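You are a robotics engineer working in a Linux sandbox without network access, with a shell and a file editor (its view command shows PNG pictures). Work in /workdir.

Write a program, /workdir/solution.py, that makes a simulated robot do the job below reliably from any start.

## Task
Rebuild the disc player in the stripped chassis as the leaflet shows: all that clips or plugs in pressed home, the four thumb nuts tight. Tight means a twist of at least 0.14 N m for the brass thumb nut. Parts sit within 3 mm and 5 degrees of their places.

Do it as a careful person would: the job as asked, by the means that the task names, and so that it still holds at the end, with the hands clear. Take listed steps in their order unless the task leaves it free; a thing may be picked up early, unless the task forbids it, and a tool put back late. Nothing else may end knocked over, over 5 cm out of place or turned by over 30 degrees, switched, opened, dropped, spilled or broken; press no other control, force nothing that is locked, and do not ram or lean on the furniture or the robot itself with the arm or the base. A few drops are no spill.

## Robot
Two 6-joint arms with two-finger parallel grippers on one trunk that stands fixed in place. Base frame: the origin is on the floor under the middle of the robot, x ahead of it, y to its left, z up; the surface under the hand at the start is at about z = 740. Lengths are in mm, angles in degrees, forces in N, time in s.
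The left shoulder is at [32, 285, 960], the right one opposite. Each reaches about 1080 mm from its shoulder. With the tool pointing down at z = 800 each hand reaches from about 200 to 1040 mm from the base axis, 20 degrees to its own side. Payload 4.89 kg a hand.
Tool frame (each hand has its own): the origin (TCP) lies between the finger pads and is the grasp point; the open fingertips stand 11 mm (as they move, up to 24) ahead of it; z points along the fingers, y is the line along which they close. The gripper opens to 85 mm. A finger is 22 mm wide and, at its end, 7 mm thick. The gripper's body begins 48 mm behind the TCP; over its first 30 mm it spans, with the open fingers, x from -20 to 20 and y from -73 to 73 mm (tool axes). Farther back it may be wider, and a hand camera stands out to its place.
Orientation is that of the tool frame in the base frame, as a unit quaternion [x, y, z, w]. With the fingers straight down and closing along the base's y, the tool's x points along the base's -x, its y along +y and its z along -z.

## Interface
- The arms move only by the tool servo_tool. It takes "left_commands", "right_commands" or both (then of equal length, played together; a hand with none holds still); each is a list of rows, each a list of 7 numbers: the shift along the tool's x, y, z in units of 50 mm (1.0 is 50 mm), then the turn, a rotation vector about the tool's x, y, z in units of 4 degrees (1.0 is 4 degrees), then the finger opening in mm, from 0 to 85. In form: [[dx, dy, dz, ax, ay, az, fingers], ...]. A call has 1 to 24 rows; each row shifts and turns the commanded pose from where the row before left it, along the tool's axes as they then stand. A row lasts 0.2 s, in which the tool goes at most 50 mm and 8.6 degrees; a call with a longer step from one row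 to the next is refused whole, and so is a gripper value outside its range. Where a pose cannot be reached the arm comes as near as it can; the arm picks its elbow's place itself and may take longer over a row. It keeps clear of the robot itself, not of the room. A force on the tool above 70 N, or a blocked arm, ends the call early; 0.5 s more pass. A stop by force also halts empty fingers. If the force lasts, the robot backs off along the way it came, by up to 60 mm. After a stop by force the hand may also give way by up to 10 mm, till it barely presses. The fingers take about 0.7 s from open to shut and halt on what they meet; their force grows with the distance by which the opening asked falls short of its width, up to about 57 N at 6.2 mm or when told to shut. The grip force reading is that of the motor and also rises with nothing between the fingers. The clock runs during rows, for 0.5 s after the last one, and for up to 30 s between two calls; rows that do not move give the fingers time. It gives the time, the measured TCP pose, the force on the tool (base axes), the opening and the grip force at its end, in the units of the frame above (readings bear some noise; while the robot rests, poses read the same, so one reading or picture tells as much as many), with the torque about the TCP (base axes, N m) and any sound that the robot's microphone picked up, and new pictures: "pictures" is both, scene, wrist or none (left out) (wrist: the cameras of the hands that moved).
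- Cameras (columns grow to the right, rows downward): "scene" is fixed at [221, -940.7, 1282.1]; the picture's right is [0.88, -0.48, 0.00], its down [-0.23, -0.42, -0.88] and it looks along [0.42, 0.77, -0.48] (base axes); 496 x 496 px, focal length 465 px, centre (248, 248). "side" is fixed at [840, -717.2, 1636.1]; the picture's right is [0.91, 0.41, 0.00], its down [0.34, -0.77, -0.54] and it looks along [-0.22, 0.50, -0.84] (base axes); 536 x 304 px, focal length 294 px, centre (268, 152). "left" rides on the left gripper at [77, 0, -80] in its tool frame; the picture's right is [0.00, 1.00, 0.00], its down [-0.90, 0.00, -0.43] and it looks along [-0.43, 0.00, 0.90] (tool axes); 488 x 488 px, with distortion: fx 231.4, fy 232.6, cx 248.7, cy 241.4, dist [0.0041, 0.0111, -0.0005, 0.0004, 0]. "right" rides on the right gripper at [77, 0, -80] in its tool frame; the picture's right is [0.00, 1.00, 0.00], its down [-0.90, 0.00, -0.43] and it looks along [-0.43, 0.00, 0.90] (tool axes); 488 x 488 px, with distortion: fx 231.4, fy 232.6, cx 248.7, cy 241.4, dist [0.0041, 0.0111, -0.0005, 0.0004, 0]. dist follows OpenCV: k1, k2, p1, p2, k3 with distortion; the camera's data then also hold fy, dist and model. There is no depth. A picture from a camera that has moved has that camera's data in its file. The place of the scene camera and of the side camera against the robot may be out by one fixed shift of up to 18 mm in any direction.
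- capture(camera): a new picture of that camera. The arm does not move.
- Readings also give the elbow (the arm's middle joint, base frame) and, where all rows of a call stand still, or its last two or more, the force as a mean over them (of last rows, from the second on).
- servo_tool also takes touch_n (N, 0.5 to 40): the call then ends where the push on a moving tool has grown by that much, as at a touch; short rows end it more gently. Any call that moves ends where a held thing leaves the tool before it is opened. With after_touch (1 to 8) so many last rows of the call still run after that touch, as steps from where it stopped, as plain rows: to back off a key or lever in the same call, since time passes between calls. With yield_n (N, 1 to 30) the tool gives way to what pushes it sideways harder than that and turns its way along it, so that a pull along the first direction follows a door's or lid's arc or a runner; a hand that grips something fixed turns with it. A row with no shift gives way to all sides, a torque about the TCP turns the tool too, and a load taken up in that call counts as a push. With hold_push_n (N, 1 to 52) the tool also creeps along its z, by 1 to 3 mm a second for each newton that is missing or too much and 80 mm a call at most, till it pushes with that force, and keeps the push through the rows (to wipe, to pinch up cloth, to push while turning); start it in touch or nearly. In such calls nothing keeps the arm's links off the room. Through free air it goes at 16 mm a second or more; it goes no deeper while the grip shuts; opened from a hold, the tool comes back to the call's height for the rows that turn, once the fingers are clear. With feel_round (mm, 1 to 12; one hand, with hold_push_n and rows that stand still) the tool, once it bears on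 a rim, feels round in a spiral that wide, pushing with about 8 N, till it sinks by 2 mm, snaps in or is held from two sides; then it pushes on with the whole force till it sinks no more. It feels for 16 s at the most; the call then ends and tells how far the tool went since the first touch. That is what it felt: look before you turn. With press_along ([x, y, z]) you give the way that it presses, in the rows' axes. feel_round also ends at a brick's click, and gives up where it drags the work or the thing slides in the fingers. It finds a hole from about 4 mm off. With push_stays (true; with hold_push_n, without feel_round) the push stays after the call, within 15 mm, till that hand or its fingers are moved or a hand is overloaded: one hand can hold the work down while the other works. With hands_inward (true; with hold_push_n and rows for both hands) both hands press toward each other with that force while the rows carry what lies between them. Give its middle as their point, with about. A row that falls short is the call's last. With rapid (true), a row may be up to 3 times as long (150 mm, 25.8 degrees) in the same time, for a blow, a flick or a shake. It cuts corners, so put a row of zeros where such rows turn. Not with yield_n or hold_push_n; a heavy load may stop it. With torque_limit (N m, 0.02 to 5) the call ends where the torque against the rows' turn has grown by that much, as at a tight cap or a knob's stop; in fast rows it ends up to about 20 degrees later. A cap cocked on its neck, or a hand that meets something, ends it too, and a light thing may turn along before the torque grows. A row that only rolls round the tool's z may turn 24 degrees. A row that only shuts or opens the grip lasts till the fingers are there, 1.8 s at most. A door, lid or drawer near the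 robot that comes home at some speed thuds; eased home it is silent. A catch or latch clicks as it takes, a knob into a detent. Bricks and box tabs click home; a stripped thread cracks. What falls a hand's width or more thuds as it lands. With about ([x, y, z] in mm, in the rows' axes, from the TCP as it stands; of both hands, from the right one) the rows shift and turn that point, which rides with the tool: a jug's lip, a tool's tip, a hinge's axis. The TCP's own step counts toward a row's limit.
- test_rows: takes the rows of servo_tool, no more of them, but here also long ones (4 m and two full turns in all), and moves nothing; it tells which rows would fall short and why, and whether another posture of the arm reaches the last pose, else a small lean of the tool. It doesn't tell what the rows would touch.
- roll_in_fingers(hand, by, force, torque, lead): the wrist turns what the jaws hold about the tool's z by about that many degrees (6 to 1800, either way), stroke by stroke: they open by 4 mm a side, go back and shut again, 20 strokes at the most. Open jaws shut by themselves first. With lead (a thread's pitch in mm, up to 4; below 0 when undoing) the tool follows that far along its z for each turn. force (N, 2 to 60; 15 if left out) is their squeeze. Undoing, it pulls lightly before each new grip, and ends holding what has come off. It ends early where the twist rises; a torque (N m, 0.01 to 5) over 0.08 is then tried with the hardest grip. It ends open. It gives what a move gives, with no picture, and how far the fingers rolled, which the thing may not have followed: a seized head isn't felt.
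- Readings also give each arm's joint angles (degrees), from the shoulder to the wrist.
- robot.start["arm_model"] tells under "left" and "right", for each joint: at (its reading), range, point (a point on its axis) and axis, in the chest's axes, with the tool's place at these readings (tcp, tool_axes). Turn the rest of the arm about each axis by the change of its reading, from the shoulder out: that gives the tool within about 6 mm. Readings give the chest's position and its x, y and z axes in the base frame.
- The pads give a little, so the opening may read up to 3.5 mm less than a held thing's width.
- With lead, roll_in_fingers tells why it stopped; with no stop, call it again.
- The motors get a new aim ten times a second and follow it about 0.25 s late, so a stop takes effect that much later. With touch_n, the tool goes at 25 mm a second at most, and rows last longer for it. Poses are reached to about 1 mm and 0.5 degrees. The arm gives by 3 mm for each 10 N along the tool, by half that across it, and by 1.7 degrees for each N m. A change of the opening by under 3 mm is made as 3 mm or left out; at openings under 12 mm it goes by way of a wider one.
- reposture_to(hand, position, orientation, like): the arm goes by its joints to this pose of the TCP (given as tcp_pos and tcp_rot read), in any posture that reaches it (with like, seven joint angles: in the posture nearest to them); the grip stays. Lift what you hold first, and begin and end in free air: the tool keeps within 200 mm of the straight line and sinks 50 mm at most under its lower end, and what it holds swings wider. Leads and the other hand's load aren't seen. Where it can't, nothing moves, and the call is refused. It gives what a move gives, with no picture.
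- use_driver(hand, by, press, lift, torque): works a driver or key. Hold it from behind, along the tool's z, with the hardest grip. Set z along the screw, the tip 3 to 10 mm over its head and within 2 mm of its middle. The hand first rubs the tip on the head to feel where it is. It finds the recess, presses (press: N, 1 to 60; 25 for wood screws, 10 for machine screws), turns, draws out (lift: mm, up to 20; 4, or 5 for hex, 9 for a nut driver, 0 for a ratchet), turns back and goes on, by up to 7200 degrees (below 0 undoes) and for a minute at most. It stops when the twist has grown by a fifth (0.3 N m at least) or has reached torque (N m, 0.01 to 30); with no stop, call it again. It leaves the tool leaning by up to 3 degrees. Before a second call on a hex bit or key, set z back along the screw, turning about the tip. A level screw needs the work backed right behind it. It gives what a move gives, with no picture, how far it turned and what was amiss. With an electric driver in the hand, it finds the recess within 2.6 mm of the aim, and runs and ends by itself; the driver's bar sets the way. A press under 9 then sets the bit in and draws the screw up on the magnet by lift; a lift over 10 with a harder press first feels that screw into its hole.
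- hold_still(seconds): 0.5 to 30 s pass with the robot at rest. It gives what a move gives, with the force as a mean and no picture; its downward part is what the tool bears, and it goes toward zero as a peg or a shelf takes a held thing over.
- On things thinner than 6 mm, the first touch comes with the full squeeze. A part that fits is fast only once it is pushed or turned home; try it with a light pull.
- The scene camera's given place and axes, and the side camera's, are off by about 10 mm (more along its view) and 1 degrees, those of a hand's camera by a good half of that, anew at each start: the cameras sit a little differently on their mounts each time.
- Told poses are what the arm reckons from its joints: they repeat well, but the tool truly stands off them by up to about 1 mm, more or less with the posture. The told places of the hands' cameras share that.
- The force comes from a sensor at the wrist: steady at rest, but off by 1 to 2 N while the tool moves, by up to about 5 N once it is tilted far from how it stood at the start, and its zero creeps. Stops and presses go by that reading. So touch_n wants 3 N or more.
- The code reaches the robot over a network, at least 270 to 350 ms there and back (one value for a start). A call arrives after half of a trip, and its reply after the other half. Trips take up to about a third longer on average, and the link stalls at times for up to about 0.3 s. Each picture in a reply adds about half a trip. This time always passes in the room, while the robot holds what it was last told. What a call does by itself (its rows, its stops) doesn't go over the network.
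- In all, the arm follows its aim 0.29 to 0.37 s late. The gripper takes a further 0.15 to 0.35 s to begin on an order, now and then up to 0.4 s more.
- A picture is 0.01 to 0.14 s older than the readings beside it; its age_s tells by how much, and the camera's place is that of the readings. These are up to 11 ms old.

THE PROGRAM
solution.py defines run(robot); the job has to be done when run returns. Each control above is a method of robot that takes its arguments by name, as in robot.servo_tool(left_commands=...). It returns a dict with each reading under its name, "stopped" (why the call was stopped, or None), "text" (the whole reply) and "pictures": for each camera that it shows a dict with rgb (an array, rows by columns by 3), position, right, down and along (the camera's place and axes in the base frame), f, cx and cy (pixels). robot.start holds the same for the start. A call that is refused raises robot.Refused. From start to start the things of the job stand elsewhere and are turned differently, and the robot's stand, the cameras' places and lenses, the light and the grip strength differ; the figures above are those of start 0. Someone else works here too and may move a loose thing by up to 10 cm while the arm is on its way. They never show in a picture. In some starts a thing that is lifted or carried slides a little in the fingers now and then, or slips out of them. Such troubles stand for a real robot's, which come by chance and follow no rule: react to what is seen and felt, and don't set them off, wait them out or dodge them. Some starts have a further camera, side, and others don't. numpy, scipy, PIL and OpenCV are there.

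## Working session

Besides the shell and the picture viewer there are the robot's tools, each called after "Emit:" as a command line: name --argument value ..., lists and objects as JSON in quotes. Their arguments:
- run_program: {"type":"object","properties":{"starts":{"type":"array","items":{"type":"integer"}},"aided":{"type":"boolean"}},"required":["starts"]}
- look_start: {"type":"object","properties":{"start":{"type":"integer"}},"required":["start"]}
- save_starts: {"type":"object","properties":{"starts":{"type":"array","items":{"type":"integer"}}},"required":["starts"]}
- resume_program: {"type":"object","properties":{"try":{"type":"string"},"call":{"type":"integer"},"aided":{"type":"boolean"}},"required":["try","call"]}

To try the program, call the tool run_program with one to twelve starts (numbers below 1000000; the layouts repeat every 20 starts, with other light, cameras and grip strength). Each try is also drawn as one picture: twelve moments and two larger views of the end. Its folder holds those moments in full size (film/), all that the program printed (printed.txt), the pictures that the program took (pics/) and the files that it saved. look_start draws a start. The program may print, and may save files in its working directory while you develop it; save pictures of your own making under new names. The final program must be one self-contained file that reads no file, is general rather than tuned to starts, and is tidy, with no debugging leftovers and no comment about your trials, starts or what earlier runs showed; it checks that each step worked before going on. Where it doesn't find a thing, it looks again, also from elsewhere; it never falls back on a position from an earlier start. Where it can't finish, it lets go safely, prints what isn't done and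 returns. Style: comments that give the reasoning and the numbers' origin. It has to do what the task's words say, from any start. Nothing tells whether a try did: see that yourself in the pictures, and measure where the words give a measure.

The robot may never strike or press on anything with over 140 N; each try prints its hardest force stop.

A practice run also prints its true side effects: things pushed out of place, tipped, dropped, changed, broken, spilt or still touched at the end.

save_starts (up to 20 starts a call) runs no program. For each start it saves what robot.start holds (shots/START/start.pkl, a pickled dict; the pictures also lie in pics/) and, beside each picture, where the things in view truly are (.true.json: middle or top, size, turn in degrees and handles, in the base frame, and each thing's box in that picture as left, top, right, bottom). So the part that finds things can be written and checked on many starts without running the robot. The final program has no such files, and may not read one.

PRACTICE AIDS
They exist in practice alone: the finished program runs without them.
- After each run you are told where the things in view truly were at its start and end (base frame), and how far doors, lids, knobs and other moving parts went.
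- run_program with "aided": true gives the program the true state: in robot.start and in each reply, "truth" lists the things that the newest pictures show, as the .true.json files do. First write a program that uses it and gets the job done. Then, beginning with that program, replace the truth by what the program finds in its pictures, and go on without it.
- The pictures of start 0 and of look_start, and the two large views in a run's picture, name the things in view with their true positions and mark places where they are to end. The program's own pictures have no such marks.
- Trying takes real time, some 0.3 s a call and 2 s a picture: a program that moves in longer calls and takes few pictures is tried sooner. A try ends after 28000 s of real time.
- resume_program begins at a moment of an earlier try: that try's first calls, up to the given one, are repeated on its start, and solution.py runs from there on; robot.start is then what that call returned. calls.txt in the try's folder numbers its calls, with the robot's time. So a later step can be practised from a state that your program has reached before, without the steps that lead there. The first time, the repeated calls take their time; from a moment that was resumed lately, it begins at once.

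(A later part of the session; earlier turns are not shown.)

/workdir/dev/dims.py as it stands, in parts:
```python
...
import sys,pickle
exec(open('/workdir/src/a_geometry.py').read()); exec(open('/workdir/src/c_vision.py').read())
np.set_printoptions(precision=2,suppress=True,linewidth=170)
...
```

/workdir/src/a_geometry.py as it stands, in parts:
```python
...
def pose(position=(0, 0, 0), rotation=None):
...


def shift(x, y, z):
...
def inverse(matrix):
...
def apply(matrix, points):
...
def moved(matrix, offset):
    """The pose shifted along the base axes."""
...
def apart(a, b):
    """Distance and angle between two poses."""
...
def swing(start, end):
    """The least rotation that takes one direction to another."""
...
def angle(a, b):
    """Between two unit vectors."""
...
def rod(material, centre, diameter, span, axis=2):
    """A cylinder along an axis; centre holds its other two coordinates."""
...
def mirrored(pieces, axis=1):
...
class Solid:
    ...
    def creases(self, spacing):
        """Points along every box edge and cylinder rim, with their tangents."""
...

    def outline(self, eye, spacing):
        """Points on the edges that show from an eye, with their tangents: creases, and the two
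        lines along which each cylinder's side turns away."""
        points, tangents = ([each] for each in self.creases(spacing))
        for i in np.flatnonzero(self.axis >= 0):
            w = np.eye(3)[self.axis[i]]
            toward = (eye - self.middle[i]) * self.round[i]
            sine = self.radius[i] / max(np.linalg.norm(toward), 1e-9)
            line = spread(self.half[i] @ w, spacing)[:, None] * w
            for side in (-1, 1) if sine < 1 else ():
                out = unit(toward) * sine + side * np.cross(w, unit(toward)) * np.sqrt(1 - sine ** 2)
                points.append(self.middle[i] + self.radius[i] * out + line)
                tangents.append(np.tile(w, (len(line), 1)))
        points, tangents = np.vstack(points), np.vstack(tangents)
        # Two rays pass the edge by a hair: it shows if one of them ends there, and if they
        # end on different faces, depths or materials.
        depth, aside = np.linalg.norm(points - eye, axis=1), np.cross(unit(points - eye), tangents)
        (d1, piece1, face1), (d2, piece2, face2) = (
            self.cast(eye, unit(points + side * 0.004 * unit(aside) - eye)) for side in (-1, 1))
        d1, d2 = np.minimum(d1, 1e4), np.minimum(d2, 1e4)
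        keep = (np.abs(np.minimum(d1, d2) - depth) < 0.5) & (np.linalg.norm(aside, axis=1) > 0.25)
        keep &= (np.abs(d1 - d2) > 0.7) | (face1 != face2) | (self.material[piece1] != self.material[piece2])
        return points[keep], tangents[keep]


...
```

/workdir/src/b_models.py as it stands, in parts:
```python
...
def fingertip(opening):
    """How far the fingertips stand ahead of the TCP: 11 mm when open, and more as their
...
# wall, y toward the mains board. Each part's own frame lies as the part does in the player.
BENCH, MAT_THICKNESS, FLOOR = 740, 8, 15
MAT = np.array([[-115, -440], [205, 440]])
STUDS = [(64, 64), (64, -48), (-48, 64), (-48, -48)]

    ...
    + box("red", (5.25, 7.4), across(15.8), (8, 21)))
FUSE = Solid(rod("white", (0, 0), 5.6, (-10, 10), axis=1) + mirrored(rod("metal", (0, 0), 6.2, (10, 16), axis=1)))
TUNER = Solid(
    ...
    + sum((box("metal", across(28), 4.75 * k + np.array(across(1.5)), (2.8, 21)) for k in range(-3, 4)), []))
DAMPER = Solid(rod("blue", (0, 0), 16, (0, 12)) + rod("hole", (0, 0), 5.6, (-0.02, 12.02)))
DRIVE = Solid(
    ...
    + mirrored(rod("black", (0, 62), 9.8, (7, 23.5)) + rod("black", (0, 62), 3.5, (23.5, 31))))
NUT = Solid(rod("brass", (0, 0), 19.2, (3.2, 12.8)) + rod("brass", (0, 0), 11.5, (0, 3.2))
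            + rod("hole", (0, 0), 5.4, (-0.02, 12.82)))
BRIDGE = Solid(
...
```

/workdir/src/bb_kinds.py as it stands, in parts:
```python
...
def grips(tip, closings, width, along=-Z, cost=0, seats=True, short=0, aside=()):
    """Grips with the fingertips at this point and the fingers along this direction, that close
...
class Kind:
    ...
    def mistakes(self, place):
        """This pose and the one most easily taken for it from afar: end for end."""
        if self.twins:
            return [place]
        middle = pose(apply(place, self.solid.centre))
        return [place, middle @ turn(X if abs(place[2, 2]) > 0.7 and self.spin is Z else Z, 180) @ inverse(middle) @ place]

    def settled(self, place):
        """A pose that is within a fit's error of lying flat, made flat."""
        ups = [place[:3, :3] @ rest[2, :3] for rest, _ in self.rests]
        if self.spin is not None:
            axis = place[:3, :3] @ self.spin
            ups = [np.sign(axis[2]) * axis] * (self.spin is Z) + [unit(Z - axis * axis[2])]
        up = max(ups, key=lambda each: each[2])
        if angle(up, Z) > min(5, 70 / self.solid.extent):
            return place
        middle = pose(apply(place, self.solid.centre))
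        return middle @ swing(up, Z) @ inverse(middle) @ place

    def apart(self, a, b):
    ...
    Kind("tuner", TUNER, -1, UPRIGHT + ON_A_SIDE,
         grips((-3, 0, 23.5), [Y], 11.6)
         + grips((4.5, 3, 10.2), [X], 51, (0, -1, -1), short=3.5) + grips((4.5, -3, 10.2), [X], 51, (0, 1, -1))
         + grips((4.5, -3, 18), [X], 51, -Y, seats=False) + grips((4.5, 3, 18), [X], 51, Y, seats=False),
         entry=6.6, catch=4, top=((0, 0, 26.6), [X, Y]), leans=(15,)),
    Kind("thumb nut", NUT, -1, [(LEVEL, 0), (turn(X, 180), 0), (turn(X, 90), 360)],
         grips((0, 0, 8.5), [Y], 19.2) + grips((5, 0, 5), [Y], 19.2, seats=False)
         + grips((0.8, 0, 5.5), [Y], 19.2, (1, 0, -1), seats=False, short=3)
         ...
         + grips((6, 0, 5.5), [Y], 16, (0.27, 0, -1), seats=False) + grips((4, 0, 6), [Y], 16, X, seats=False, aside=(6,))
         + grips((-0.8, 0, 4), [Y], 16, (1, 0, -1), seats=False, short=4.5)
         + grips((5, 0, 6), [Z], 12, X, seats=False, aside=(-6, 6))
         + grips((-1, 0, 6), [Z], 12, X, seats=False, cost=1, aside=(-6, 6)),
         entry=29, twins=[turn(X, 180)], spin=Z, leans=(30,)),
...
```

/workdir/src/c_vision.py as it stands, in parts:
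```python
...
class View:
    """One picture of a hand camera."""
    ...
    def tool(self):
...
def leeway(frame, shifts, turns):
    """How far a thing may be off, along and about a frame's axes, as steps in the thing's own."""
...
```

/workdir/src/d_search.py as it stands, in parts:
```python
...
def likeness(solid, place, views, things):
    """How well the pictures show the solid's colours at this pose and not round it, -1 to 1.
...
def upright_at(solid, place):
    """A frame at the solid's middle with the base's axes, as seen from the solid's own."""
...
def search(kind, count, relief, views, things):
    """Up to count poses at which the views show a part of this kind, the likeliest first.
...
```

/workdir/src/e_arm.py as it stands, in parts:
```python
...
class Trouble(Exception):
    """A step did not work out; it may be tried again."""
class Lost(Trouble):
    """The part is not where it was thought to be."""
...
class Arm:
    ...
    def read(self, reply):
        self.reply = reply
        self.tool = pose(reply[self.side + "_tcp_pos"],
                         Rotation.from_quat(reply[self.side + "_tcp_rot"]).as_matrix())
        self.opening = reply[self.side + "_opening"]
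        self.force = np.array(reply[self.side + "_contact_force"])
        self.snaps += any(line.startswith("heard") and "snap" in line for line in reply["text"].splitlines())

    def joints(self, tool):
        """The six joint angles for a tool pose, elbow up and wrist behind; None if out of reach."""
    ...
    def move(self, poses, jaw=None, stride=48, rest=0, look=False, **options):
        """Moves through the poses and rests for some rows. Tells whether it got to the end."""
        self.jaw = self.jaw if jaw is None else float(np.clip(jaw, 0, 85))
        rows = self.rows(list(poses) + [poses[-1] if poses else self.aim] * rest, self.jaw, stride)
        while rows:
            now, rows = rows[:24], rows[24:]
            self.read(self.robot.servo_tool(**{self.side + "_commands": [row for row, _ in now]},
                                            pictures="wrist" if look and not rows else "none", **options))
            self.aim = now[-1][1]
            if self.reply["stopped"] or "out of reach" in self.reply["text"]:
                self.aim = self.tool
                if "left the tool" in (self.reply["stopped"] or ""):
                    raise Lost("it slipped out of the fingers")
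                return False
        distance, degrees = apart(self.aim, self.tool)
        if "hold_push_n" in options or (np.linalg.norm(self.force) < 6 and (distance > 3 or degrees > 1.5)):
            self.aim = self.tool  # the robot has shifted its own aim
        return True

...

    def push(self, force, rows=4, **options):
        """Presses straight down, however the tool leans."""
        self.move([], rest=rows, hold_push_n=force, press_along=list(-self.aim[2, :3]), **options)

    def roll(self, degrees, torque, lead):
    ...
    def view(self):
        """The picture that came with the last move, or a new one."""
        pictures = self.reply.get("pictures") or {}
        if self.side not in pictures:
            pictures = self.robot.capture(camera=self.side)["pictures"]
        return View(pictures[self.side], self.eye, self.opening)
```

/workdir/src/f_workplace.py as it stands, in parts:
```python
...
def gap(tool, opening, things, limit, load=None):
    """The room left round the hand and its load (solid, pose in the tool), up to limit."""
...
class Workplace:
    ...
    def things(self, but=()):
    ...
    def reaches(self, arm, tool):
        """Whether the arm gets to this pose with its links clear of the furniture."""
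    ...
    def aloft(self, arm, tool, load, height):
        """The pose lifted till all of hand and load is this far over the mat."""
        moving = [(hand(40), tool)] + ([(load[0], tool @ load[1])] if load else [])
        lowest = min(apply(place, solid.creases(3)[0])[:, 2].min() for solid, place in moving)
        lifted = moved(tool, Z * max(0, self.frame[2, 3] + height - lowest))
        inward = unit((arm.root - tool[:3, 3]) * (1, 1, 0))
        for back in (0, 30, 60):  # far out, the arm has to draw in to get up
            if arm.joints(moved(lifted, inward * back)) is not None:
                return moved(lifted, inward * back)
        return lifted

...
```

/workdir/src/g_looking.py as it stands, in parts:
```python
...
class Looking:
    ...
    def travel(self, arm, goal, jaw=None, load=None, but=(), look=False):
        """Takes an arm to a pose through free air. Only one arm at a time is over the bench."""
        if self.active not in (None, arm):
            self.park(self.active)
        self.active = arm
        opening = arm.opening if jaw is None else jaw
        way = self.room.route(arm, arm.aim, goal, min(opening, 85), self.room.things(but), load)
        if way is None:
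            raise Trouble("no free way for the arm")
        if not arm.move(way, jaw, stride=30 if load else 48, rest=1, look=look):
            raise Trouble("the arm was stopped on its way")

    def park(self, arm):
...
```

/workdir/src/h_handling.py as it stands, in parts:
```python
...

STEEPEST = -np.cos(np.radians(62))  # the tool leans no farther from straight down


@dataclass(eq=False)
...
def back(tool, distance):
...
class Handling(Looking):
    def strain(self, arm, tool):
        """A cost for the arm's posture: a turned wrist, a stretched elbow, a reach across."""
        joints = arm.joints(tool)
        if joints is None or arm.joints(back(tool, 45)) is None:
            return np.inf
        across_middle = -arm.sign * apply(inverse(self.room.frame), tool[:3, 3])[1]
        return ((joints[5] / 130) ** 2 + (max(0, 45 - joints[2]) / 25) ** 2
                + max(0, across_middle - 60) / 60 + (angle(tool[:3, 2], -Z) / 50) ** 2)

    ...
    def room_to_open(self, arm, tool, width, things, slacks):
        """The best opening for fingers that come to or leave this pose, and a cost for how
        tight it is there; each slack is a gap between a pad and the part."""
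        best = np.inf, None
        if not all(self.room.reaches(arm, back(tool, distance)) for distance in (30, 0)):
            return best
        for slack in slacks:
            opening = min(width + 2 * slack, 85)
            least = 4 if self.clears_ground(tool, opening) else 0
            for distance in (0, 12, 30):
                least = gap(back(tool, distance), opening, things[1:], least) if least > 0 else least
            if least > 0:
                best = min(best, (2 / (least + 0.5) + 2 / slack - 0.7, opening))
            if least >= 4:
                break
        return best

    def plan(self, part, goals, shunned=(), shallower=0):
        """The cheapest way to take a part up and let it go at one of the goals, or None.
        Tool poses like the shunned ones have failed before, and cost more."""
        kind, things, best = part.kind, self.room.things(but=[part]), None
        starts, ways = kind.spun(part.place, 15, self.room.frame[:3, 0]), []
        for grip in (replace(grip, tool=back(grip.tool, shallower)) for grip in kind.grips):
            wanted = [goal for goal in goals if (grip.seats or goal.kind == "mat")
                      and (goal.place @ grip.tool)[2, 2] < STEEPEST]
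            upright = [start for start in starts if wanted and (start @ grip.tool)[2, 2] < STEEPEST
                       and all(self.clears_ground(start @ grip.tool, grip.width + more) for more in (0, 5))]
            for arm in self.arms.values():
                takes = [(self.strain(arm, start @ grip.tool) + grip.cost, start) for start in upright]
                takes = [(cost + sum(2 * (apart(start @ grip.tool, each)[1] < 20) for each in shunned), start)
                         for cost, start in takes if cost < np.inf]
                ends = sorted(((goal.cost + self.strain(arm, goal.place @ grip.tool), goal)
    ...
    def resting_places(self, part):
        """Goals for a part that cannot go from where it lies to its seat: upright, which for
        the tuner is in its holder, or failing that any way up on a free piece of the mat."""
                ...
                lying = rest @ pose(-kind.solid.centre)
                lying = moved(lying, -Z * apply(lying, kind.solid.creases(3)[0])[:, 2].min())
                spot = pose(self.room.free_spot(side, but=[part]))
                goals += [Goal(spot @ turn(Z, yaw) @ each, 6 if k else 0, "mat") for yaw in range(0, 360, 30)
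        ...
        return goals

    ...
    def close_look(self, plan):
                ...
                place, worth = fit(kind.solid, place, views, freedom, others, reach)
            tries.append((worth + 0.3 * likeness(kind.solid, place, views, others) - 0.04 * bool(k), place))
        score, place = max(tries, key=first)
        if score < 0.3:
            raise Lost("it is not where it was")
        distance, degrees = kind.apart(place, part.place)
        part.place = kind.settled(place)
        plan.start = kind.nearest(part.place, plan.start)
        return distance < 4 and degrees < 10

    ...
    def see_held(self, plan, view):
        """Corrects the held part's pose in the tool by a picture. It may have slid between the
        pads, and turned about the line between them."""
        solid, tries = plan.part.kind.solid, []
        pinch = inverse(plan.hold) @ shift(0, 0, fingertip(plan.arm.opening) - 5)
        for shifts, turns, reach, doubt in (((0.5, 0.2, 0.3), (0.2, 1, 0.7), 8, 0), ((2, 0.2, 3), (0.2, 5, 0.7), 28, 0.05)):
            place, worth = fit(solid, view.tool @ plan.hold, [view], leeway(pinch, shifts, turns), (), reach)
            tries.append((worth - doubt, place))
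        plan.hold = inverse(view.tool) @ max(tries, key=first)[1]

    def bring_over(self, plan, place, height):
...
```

```bash
cd /workdir; cp -r src /workdir/data/src_v1; python - <<'E'
def sub(f,a,b):
    s=open('src/'+f).read();assert s.count(a)==1,(f,a,s.count(a));open('src/'+f,'w').write(s.replace(a,b))
# models
sub('b_models.py','''FUSE = Solid(rod("white", (0, 0), 5.6, (-10, 10), axis=1) + mirrored(rod("metal", (0, 0), 6.2, (10, 16), axis=1)))''','''FUSE = Solid(rod("white", (0, 0), 5.6, (-10, 10), axis=1) + mirrored(rod("metal", (0, 0), 5.9, (10, 16), axis=1)))''')
sub('b_models.py','''DAMPER = Solid(rod("blue", (0, 0), 16, (0, 12)) + rod("hole", (0, 0), 5.6, (-0.02, 12.02)))''','''DAMPER = Solid(rod("blue", (0, 0), 15.6, (0.2, 11.8)) + rod("hole", (0, 0), 4.8, (0.18, 11.82)))''')
sub('b_models.py','''NUT = Solid(rod("brass", (0, 0), 19.2, (3.2, 12.8)) + rod("brass", (0, 0), 11.5, (0, 3.2))
            + rod("hole", (0, 0), 5.4, (-0.02, 12.82)))''','''NUT = Solid(rod("brass", (0, 0), 19.2, (3.5, 12.7)) + rod("brass", (0, 0), 11.5, (0, 3.5))
            + rod("hole", (0, 0), 5, (-0.02, 12.72)))''')
sub('b_models.py','''BENCH, MAT_THICKNESS, FLOOR = 740, 8, 15
''','''BENCH, MAT_THICKNESS, FLOOR = 740, 8, 15
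DECKS = FLOOR, 24.5, 34  # where a dropped part may lie in the chassis: floor, boards, drive
''')
# kinds
sub('bb_kinds.py','''    def settled(self, place):
        """A pose that is within a fit's error of lying flat, made flat."""''','''    def settled(self, place, mat):
        """The pose laid flat on the nearest surface, or None if it is too far from that."""''')
sub('bb_kinds.py','''        if angle(up, Z) > min(5, 70 / self.solid.extent):
            return place
        middle = pose(apply(place, self.solid.centre))
        return middle @ swing(up, Z) @ inverse(middle) @ place
''','''        middle = pose(apply(place, self.solid.centre))
        flat = middle @ swing(up, Z) @ inverse(middle) @ place
        drop = min(np.add(self.bases + DECKS, mat - self.solid.bottom(flat)), key=abs)
        return moved(flat, drop * Z) if angle(up, Z) < 10 and abs(drop) < 3 else None
''')
sub('a_geometry.py','''    def outline(self, eye, spacing):''','''    def bottom(self, place):
        """The height of the lowest point, with the solid at this pose."""
        return apply(place, self.creases(1)[0])[:, 2].min()

    def outline(self, eye, spacing):''')
sub('bb_kinds.py','''         grips((-3, 0, 23.5), [Y], 11.6)
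         + grips((4.5, 3, 10.2), [X], 51, (0, -1, -1), short=3.5) + grips((4.5, -3, 10.2), [X], 51, (0, 1, -1))
         + grips((4.5, -3, 18), [X], 51, -Y, seats=False) + grips((4.5, 3, 18), [X], 51, Y, seats=False),
         entry=6.6, catch=4, top=((0, 0, 26.6), [X, Y]), leans=(15,)),''','''         grips((-3, 0, 23.5), [Y], 11.6)  # held by its ends it would pivot on the socket's rim
         + sum((grips((4.5, way * 3, 10.2), [X], 51, (0, -way, -1), seats=False)
                + grips((4.5, way * 3, 18), [X], 51, way * Y, seats=False) for way in (-1, 1)), []),
         entry=6.6, catch=4, top=((0, 0, 26.6), [X, Y]), leans=(15,), bases=(-8, 0, 1.4)),''')
sub('bb_kinds.py','''         grips((0, 0, 8.5), [Y], 19.2) + grips((5, 0, 5), [Y], 19.2, seats=False)''','''         grips((0, 0, 4.6), [Y], 19.2, short=3.8)  # any lower, the fingers would meet the drive's bar
         + grips((0, 0, 8.5), [Y], 19.2, seats=False) + grips((5, 0, 5), [Y], 19.2, seats=False)''')
sub('bb_kinds.py','''         + grips((-0.8, 0, 4), [Y], 16, (1, 0, -1), seats=False, short=4.5)
''','''         + grips((-0.8, 0, 4), [Y], 16, (1, 0, -1), seats=False, short=4.5)
         + grips((3, 0, 12.5), [Y], 16, (1, 0, 0.36), seats=False) + grips((3, 0, 15), [Y], 16, (1, 0, 0.36), seats=False, cost=1)
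''')
# arm
sub('e_arm.py','''        self.snaps += any(line.startswith("heard") and "snap" in line for line in reply["text"].splitlines())
''','''        self.listen(reply)

    def listen(self, reply):
        self.snaps += any(line.startswith("heard") and "snap" in line for line in reply["text"].splitlines())
''')
sub('e_arm.py','''            if self.reply["stopped"] or "out of reach" in self.reply["text"]:''','''            if self.reply["stopped"] or re.search("out of reach|leant on", self.reply["text"]):''')
sub('e_arm.py','''    def push(self, force, rows=4, **options):
        """Presses straight down, however the tool leans."""
        self.move([], rest=rows, hold_push_n=force, press_along=list(-self.aim[2, :3]), **options)
''','''    def push(self, force, aside=(0, 0, 0), **options):
        """Presses straight down, however the tool leans, after a small shift."""
        self.move([moved(self.aim, aside)], rest=3, hold_push_n=force, press_along=list(-self.aim[2, :3]), **options)
''')
sub('e_arm.py','''        pictures = self.reply.get("pictures") or {}
        if self.side not in pictures:
            pictures = self.robot.capture(camera=self.side)["pictures"]
        return View(pictures[self.side], self.eye, self.opening)''','''        reply = self.reply
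        if self.side not in (reply.get("pictures") or {}):
            reply = self.robot.capture(camera=self.side)
            self.listen(reply)
        return View(reply["pictures"][self.side], self.eye, self.opening)''')
sub('f_workplace.py','''        lowest = min(apply(place, solid.creases(3)[0])[:, 2].min() for solid, place in moving)
''','''        lowest = min(solid.bottom(place) for solid, place in moving)
''')
# handling
sub('h_handling.py','''        if joints is None or arm.joints(back(tool, 45)) is None:
            return np.inf
''','''        if joints is None or arm.joints(back(tool, 45)) is None or arm.sign * tool[1, 3] < -ACROSS:
            return np.inf
''')
sub('h_handling.py','''from straight down
''','''from straight down
ACROSS = 240  # farther over the robot's middle, an arm would meet the other one
''')
sub('h_handling.py','''        if not all(self.room.reaches(arm, back(tool, distance)) for distance in (30, 0)):
            return best
''','''        if (not all(self.room.reaches(arm, back(tool, distance)) for distance in (30, 0))
                or gap(tool, width, things[1:], 0) < -1):
            return best
''')
sub('h_handling.py','''(grip.seats or goal.kind == "mat")''','''(grip.seats or goal.kind != "seat")''')
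sub('h_handling.py','''                lying = moved(lying, -Z * apply(lying, kind.solid.creases(3)[0])[:, 2].min())
''','''                lying = moved(lying, -Z * kind.solid.bottom(lying))
''')
sub('h_handling.py','''            tries.append((worth + 0.3 * likeness(kind.solid, place, views, others) - 0.04 * bool(k), place))
        score, place = max(tries, key=first)
        if score < 0.3:
            raise Lost("it is not where it was")
        distance, degrees = kind.apart(place, part.place)
        part.place = kind.settled(place)
''','''            tries.append((worth + 0.3 * likeness(kind.solid, place, views, others) - 0.04 * bool(k), worth, place))
        score, worth, place = max(tries, key=first)
        if score < 0.3:
            raise Lost("it is not where it was")
        # Two views give a small part's height and lean less well than the surface under it does.
        # Laid flat, a fit loses up to 0.07 of its worth; over 0.12 if the part really leans.
        flat = kind.settled(place, self.room.frame[2, 3])
        if flat is not None:
            freedom = leeway(upright_at(kind.solid, flat), (1, 1, 0.15), (0.05, 0.05, lean))
            flat, flat_worth = fit(kind.solid, flat, views, freedom, others, 6)
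            place = flat if flat_worth > worth - 0.09 else place
        distance, degrees = kind.apart(place, part.place)
        part.place = place
''')
sub('h_handling.py','''        """Corrects the held part's pose in the tool by a picture. It may have slid between the
        pads, and turned about the line between them."""
        solid, tries = plan.part.kind.solid, []
        pinch = inverse(plan.hold) @ shift(0, 0, fingertip(plan.arm.opening) - 5)
        for shifts, turns, reach, doubt in (((0.5, 0.2, 0.3), (0.2, 1, 0.7), 8, 0), ((2, 0.2, 3), (0.2, 5, 0.7), 28, 0.05)):
            place, worth = fit(solid, view.tool @ plan.hold, [view], leeway(pinch, shifts, turns), (), reach)
            tries.append((worth - doubt, place))
        plan.hold = inverse(view.tool) @ max(tries, key=first)[1]
''','''        """Corrects the held part's pose in the tool by a picture. It may sit as it was gripped,
        have sagged and turned between the pads, or have slid any way between them. One view
        tells little about distance, so a wider guess has to fit clearly better."""
        solid, place, tries = plan.part.kind.solid, view.tool @ plan.hold, []
        pinch = inverse(plan.hold) @ shift(0, 0, fingertip(plan.arm.opening) - 5)
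        sag = leeway(pinch, (0.15, 0.15, 0.15), (0.1, 3, 0.5))
        sag[:3, 2] = 3 * place[2, :3]
        for freedom, reach, doubt in ((leeway(pinch, (0.15, 0.15, 0.15), (0.1, 0.3, 0.5)), 6, 0), (sag, 24, 0.05),
                                      (leeway(pinch, (2, 0.2, 3), (0.2, 5, 0.7)), 28, 0.11)):
            found, worth = fit(solid, place, [view], freedom, (), reach)
            if not doubt or worth > 0.33:  # a squeezed damper fits no guess well
                tries.append((worth - doubt, found))
        plan.hold = inverse(view.tool) @ max(tries, key=first)[1]
''')
sub('g_looking.py','''        if not arm.move(way, jaw, stride=30 if load else 48, rest=1, look=look):
            raise Trouble("the arm was stopped on its way")
''','''        if load:  # it comes down by feel, since things may have been moved
            arrived = arm.move(way[:-1], stride=30) and arm.move([goal], stride=5, rest=1, look=look, touch_n=12)
        else:
            arrived = arm.move(way, jaw, rest=1, look=look)
        if not arrived:
            raise Trouble("the arm was stopped on its way")
''')
E
grep -n "def free" -A6 src/d_search.py; cat dev/t_plan.py
```

```text
111:    def free(self, things):
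112-        """The cells over which none of these things lies."""
113-        spots = apply(self.frame, np.insert(self.cells, 2, 15, axis=2)).reshape(-1, 3)
114-        eye = apply(self.frame, (0, 0, 1e5))
115-        return np.isinf(first_hit(things, eye, unit(spots - eye))).reshape(self.cells.shape[:2])
116-
117-    def matches(self, solid, rest, period, stances, count):
exec(open('/workdir/dev/rec.py').read())
class Fake: pass
def job_of(n):
    D=pickle.load(open(f'/workdir/data/s{n}.pkl','rb'));c=pickle.load(open(f'/workdir/data/cal{n}.pkl','rb'));r=Fake();r.start=dict(D['start']);r.start['text']=''
    fake=dict(position=[0,0,0],right=[1,0,0],down=[0,1,0],along=[0,0,1]);r.start['pictures']=dict(left=fake,right=fake)
    job=Job(r);R=job.room;R.frame=R.chassis=c['frame']
    for name,s,p in pickle.load(open(f'/workdir/data/det{n}.pkl','rb')):
        next(q for q in R.parts if q.kind.name==name and q.place is None).place=KINDS[name].settled(p)
    lf=pickle.load(open('/workdir/data/leaf.pkl','rb'));R.leaflet=lf.get(n,R.leaflet)
    R.parts[17].place=R.frame@shift(157,40,0)
    return job
def dry(job,plan):
    R=job.room;arm=plan.arm;K=plan.part.kind;tool=plan.start@plan.grip.tool;hold=inverse(plan.grip.tool);msg=''
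    park=shift(400,arm.sign*330,1000)@DOWN;things=R.things();at=park;n=0
    for options in ([(-60, 0, -55), (0, 55, -50), (0, -55, -50), (-30, 0, -70), (0, 0, -80)],[(0, 0, -30), (0, 0, -40)]):
        for o in options:
            spot=tool@shift(*o)
            if R.free(arm,spot,85,things,5) and R.route(arm,at,spot,85,things): at=spot;n+=1;break
    if n<2: msg+=f'!look{n}'
    over=moved(plan.goal.place,Z*(K.entry+6 if plan.goal.kind!='mat' else plan.grip.short+15))@plan.grip.tool
    if not R.route(arm,moved(tool,20*Z),over,plan.grip.width,R.things([plan.part]),(K.solid,hold)): msg+='!carry'
    plan.part.place=plan.goal.place
    if not R.route(arm,back(moved(plan.goal.place@plan.grip.tool,plan.grip.short*Z),30),park,plan.grip.width+5,R.things()): msg+='!leave'
    return msg
def why(job,part,goals):
    from collections import Counter
    R=job.room;K=part.kind;things=R.things([part]);names={id(v):k for k,v in globals().items() if isinstance(v,Solid)}
    def blk(arm,tool,w,sl):
        if tool[2,2]>=STEEPEST: return None
        if arm.joints(tool) is None or arm.joints(back(tool,45)) is None: return 'reach'
        if not R.reaches(arm,tool) or not R.reaches(arm,back(tool,30)): return 'arm'
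        g=[(min(gap(t,o,[th],4) for t,o in ([(moved(tool,1.7*Z),w),(moved(tool,1.7*Z),min(85,w+2*sl))] if th[0] is GROUND else [(back(tool,d),min(85,w+2*sl)) for d in(0,12,30)]))-(th[0] is GROUND),names[id(th[0])]) for th in things];m=min(g)
        return 'ok' if m[0]>=0 else f'{m[1]}{m[0]:.0f}'
    for k,g in enumerate(K.grips):
        if k%2: continue
        a=Counter(blk(arm,s@gg.tool,g.width,2.5) for arm in [job.arms[1 if (inverse(R.frame)@part.place)[1,3]>0 else -1]] for gg in K.grips[k:k+2] for s in (K.spun(part.place,15) if K.spin is not None else [part.place]));a.pop(None,0)
        b=Counter(blk(arm,moved(o.place@gg.tool,g.short*Z),g.width,2) for arm in [job.arms[1 if (inverse(R.frame)@part.place)[1,3]>0 else -1]] for gg in K.grips[k:k+2] for o in goals if g.seats or o.kind=='mat');b.pop(None,0)
        if a: print('    grip',k//2,dict(a.most_common(5)),'ok' in a,'->',dict(b.most_common(4)))
if __name__=='__main__':
  for n in map(int,sys.argv[1:]):
    job=job_of(n);line='';t0=time.time()
    for step in STEPS:
        chain=[]
        for _ in range(4):
            plan=job.choose(step,())
            if not plan:
                p=next(p for p in job.room.parts if p.kind.name==step.name and not p.home);L=inverse(job.room.frame)@p.place
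                if os.environ.get('W'): print('  ',step.name);why(job,p,[Goal(g,0,'seat') for g in p.kind.spun(job.seat(step),30)]+job.resting_places(p))
                chain.append(f'NONE{apply(L,p.kind.solid.centre).round().astype(int).tolist()}z{L[:3,2].round(1).tolist()}'.replace(' ',''));p.place=job.seat(step);p.home=True;break
            chain.append(f'{plan.arm.side[0]}{gname(plan)}{plan.goal.kind[0]}{plan.cost:.1f}'+dry(job,plan))
            if plan.goal.kind=='seat': plan.part.home=True;break
        if len(chain)>1 or not plan or plan.cost>3 or '!' in chain[0]: line+=f' {step.name.split()[-1][:4] if "board" not in step.name else step.name[:4]}:'+'>'.join(chain)
    print(n-20,f'{time.time()-t0:.0f}s',line,flush=True)
```

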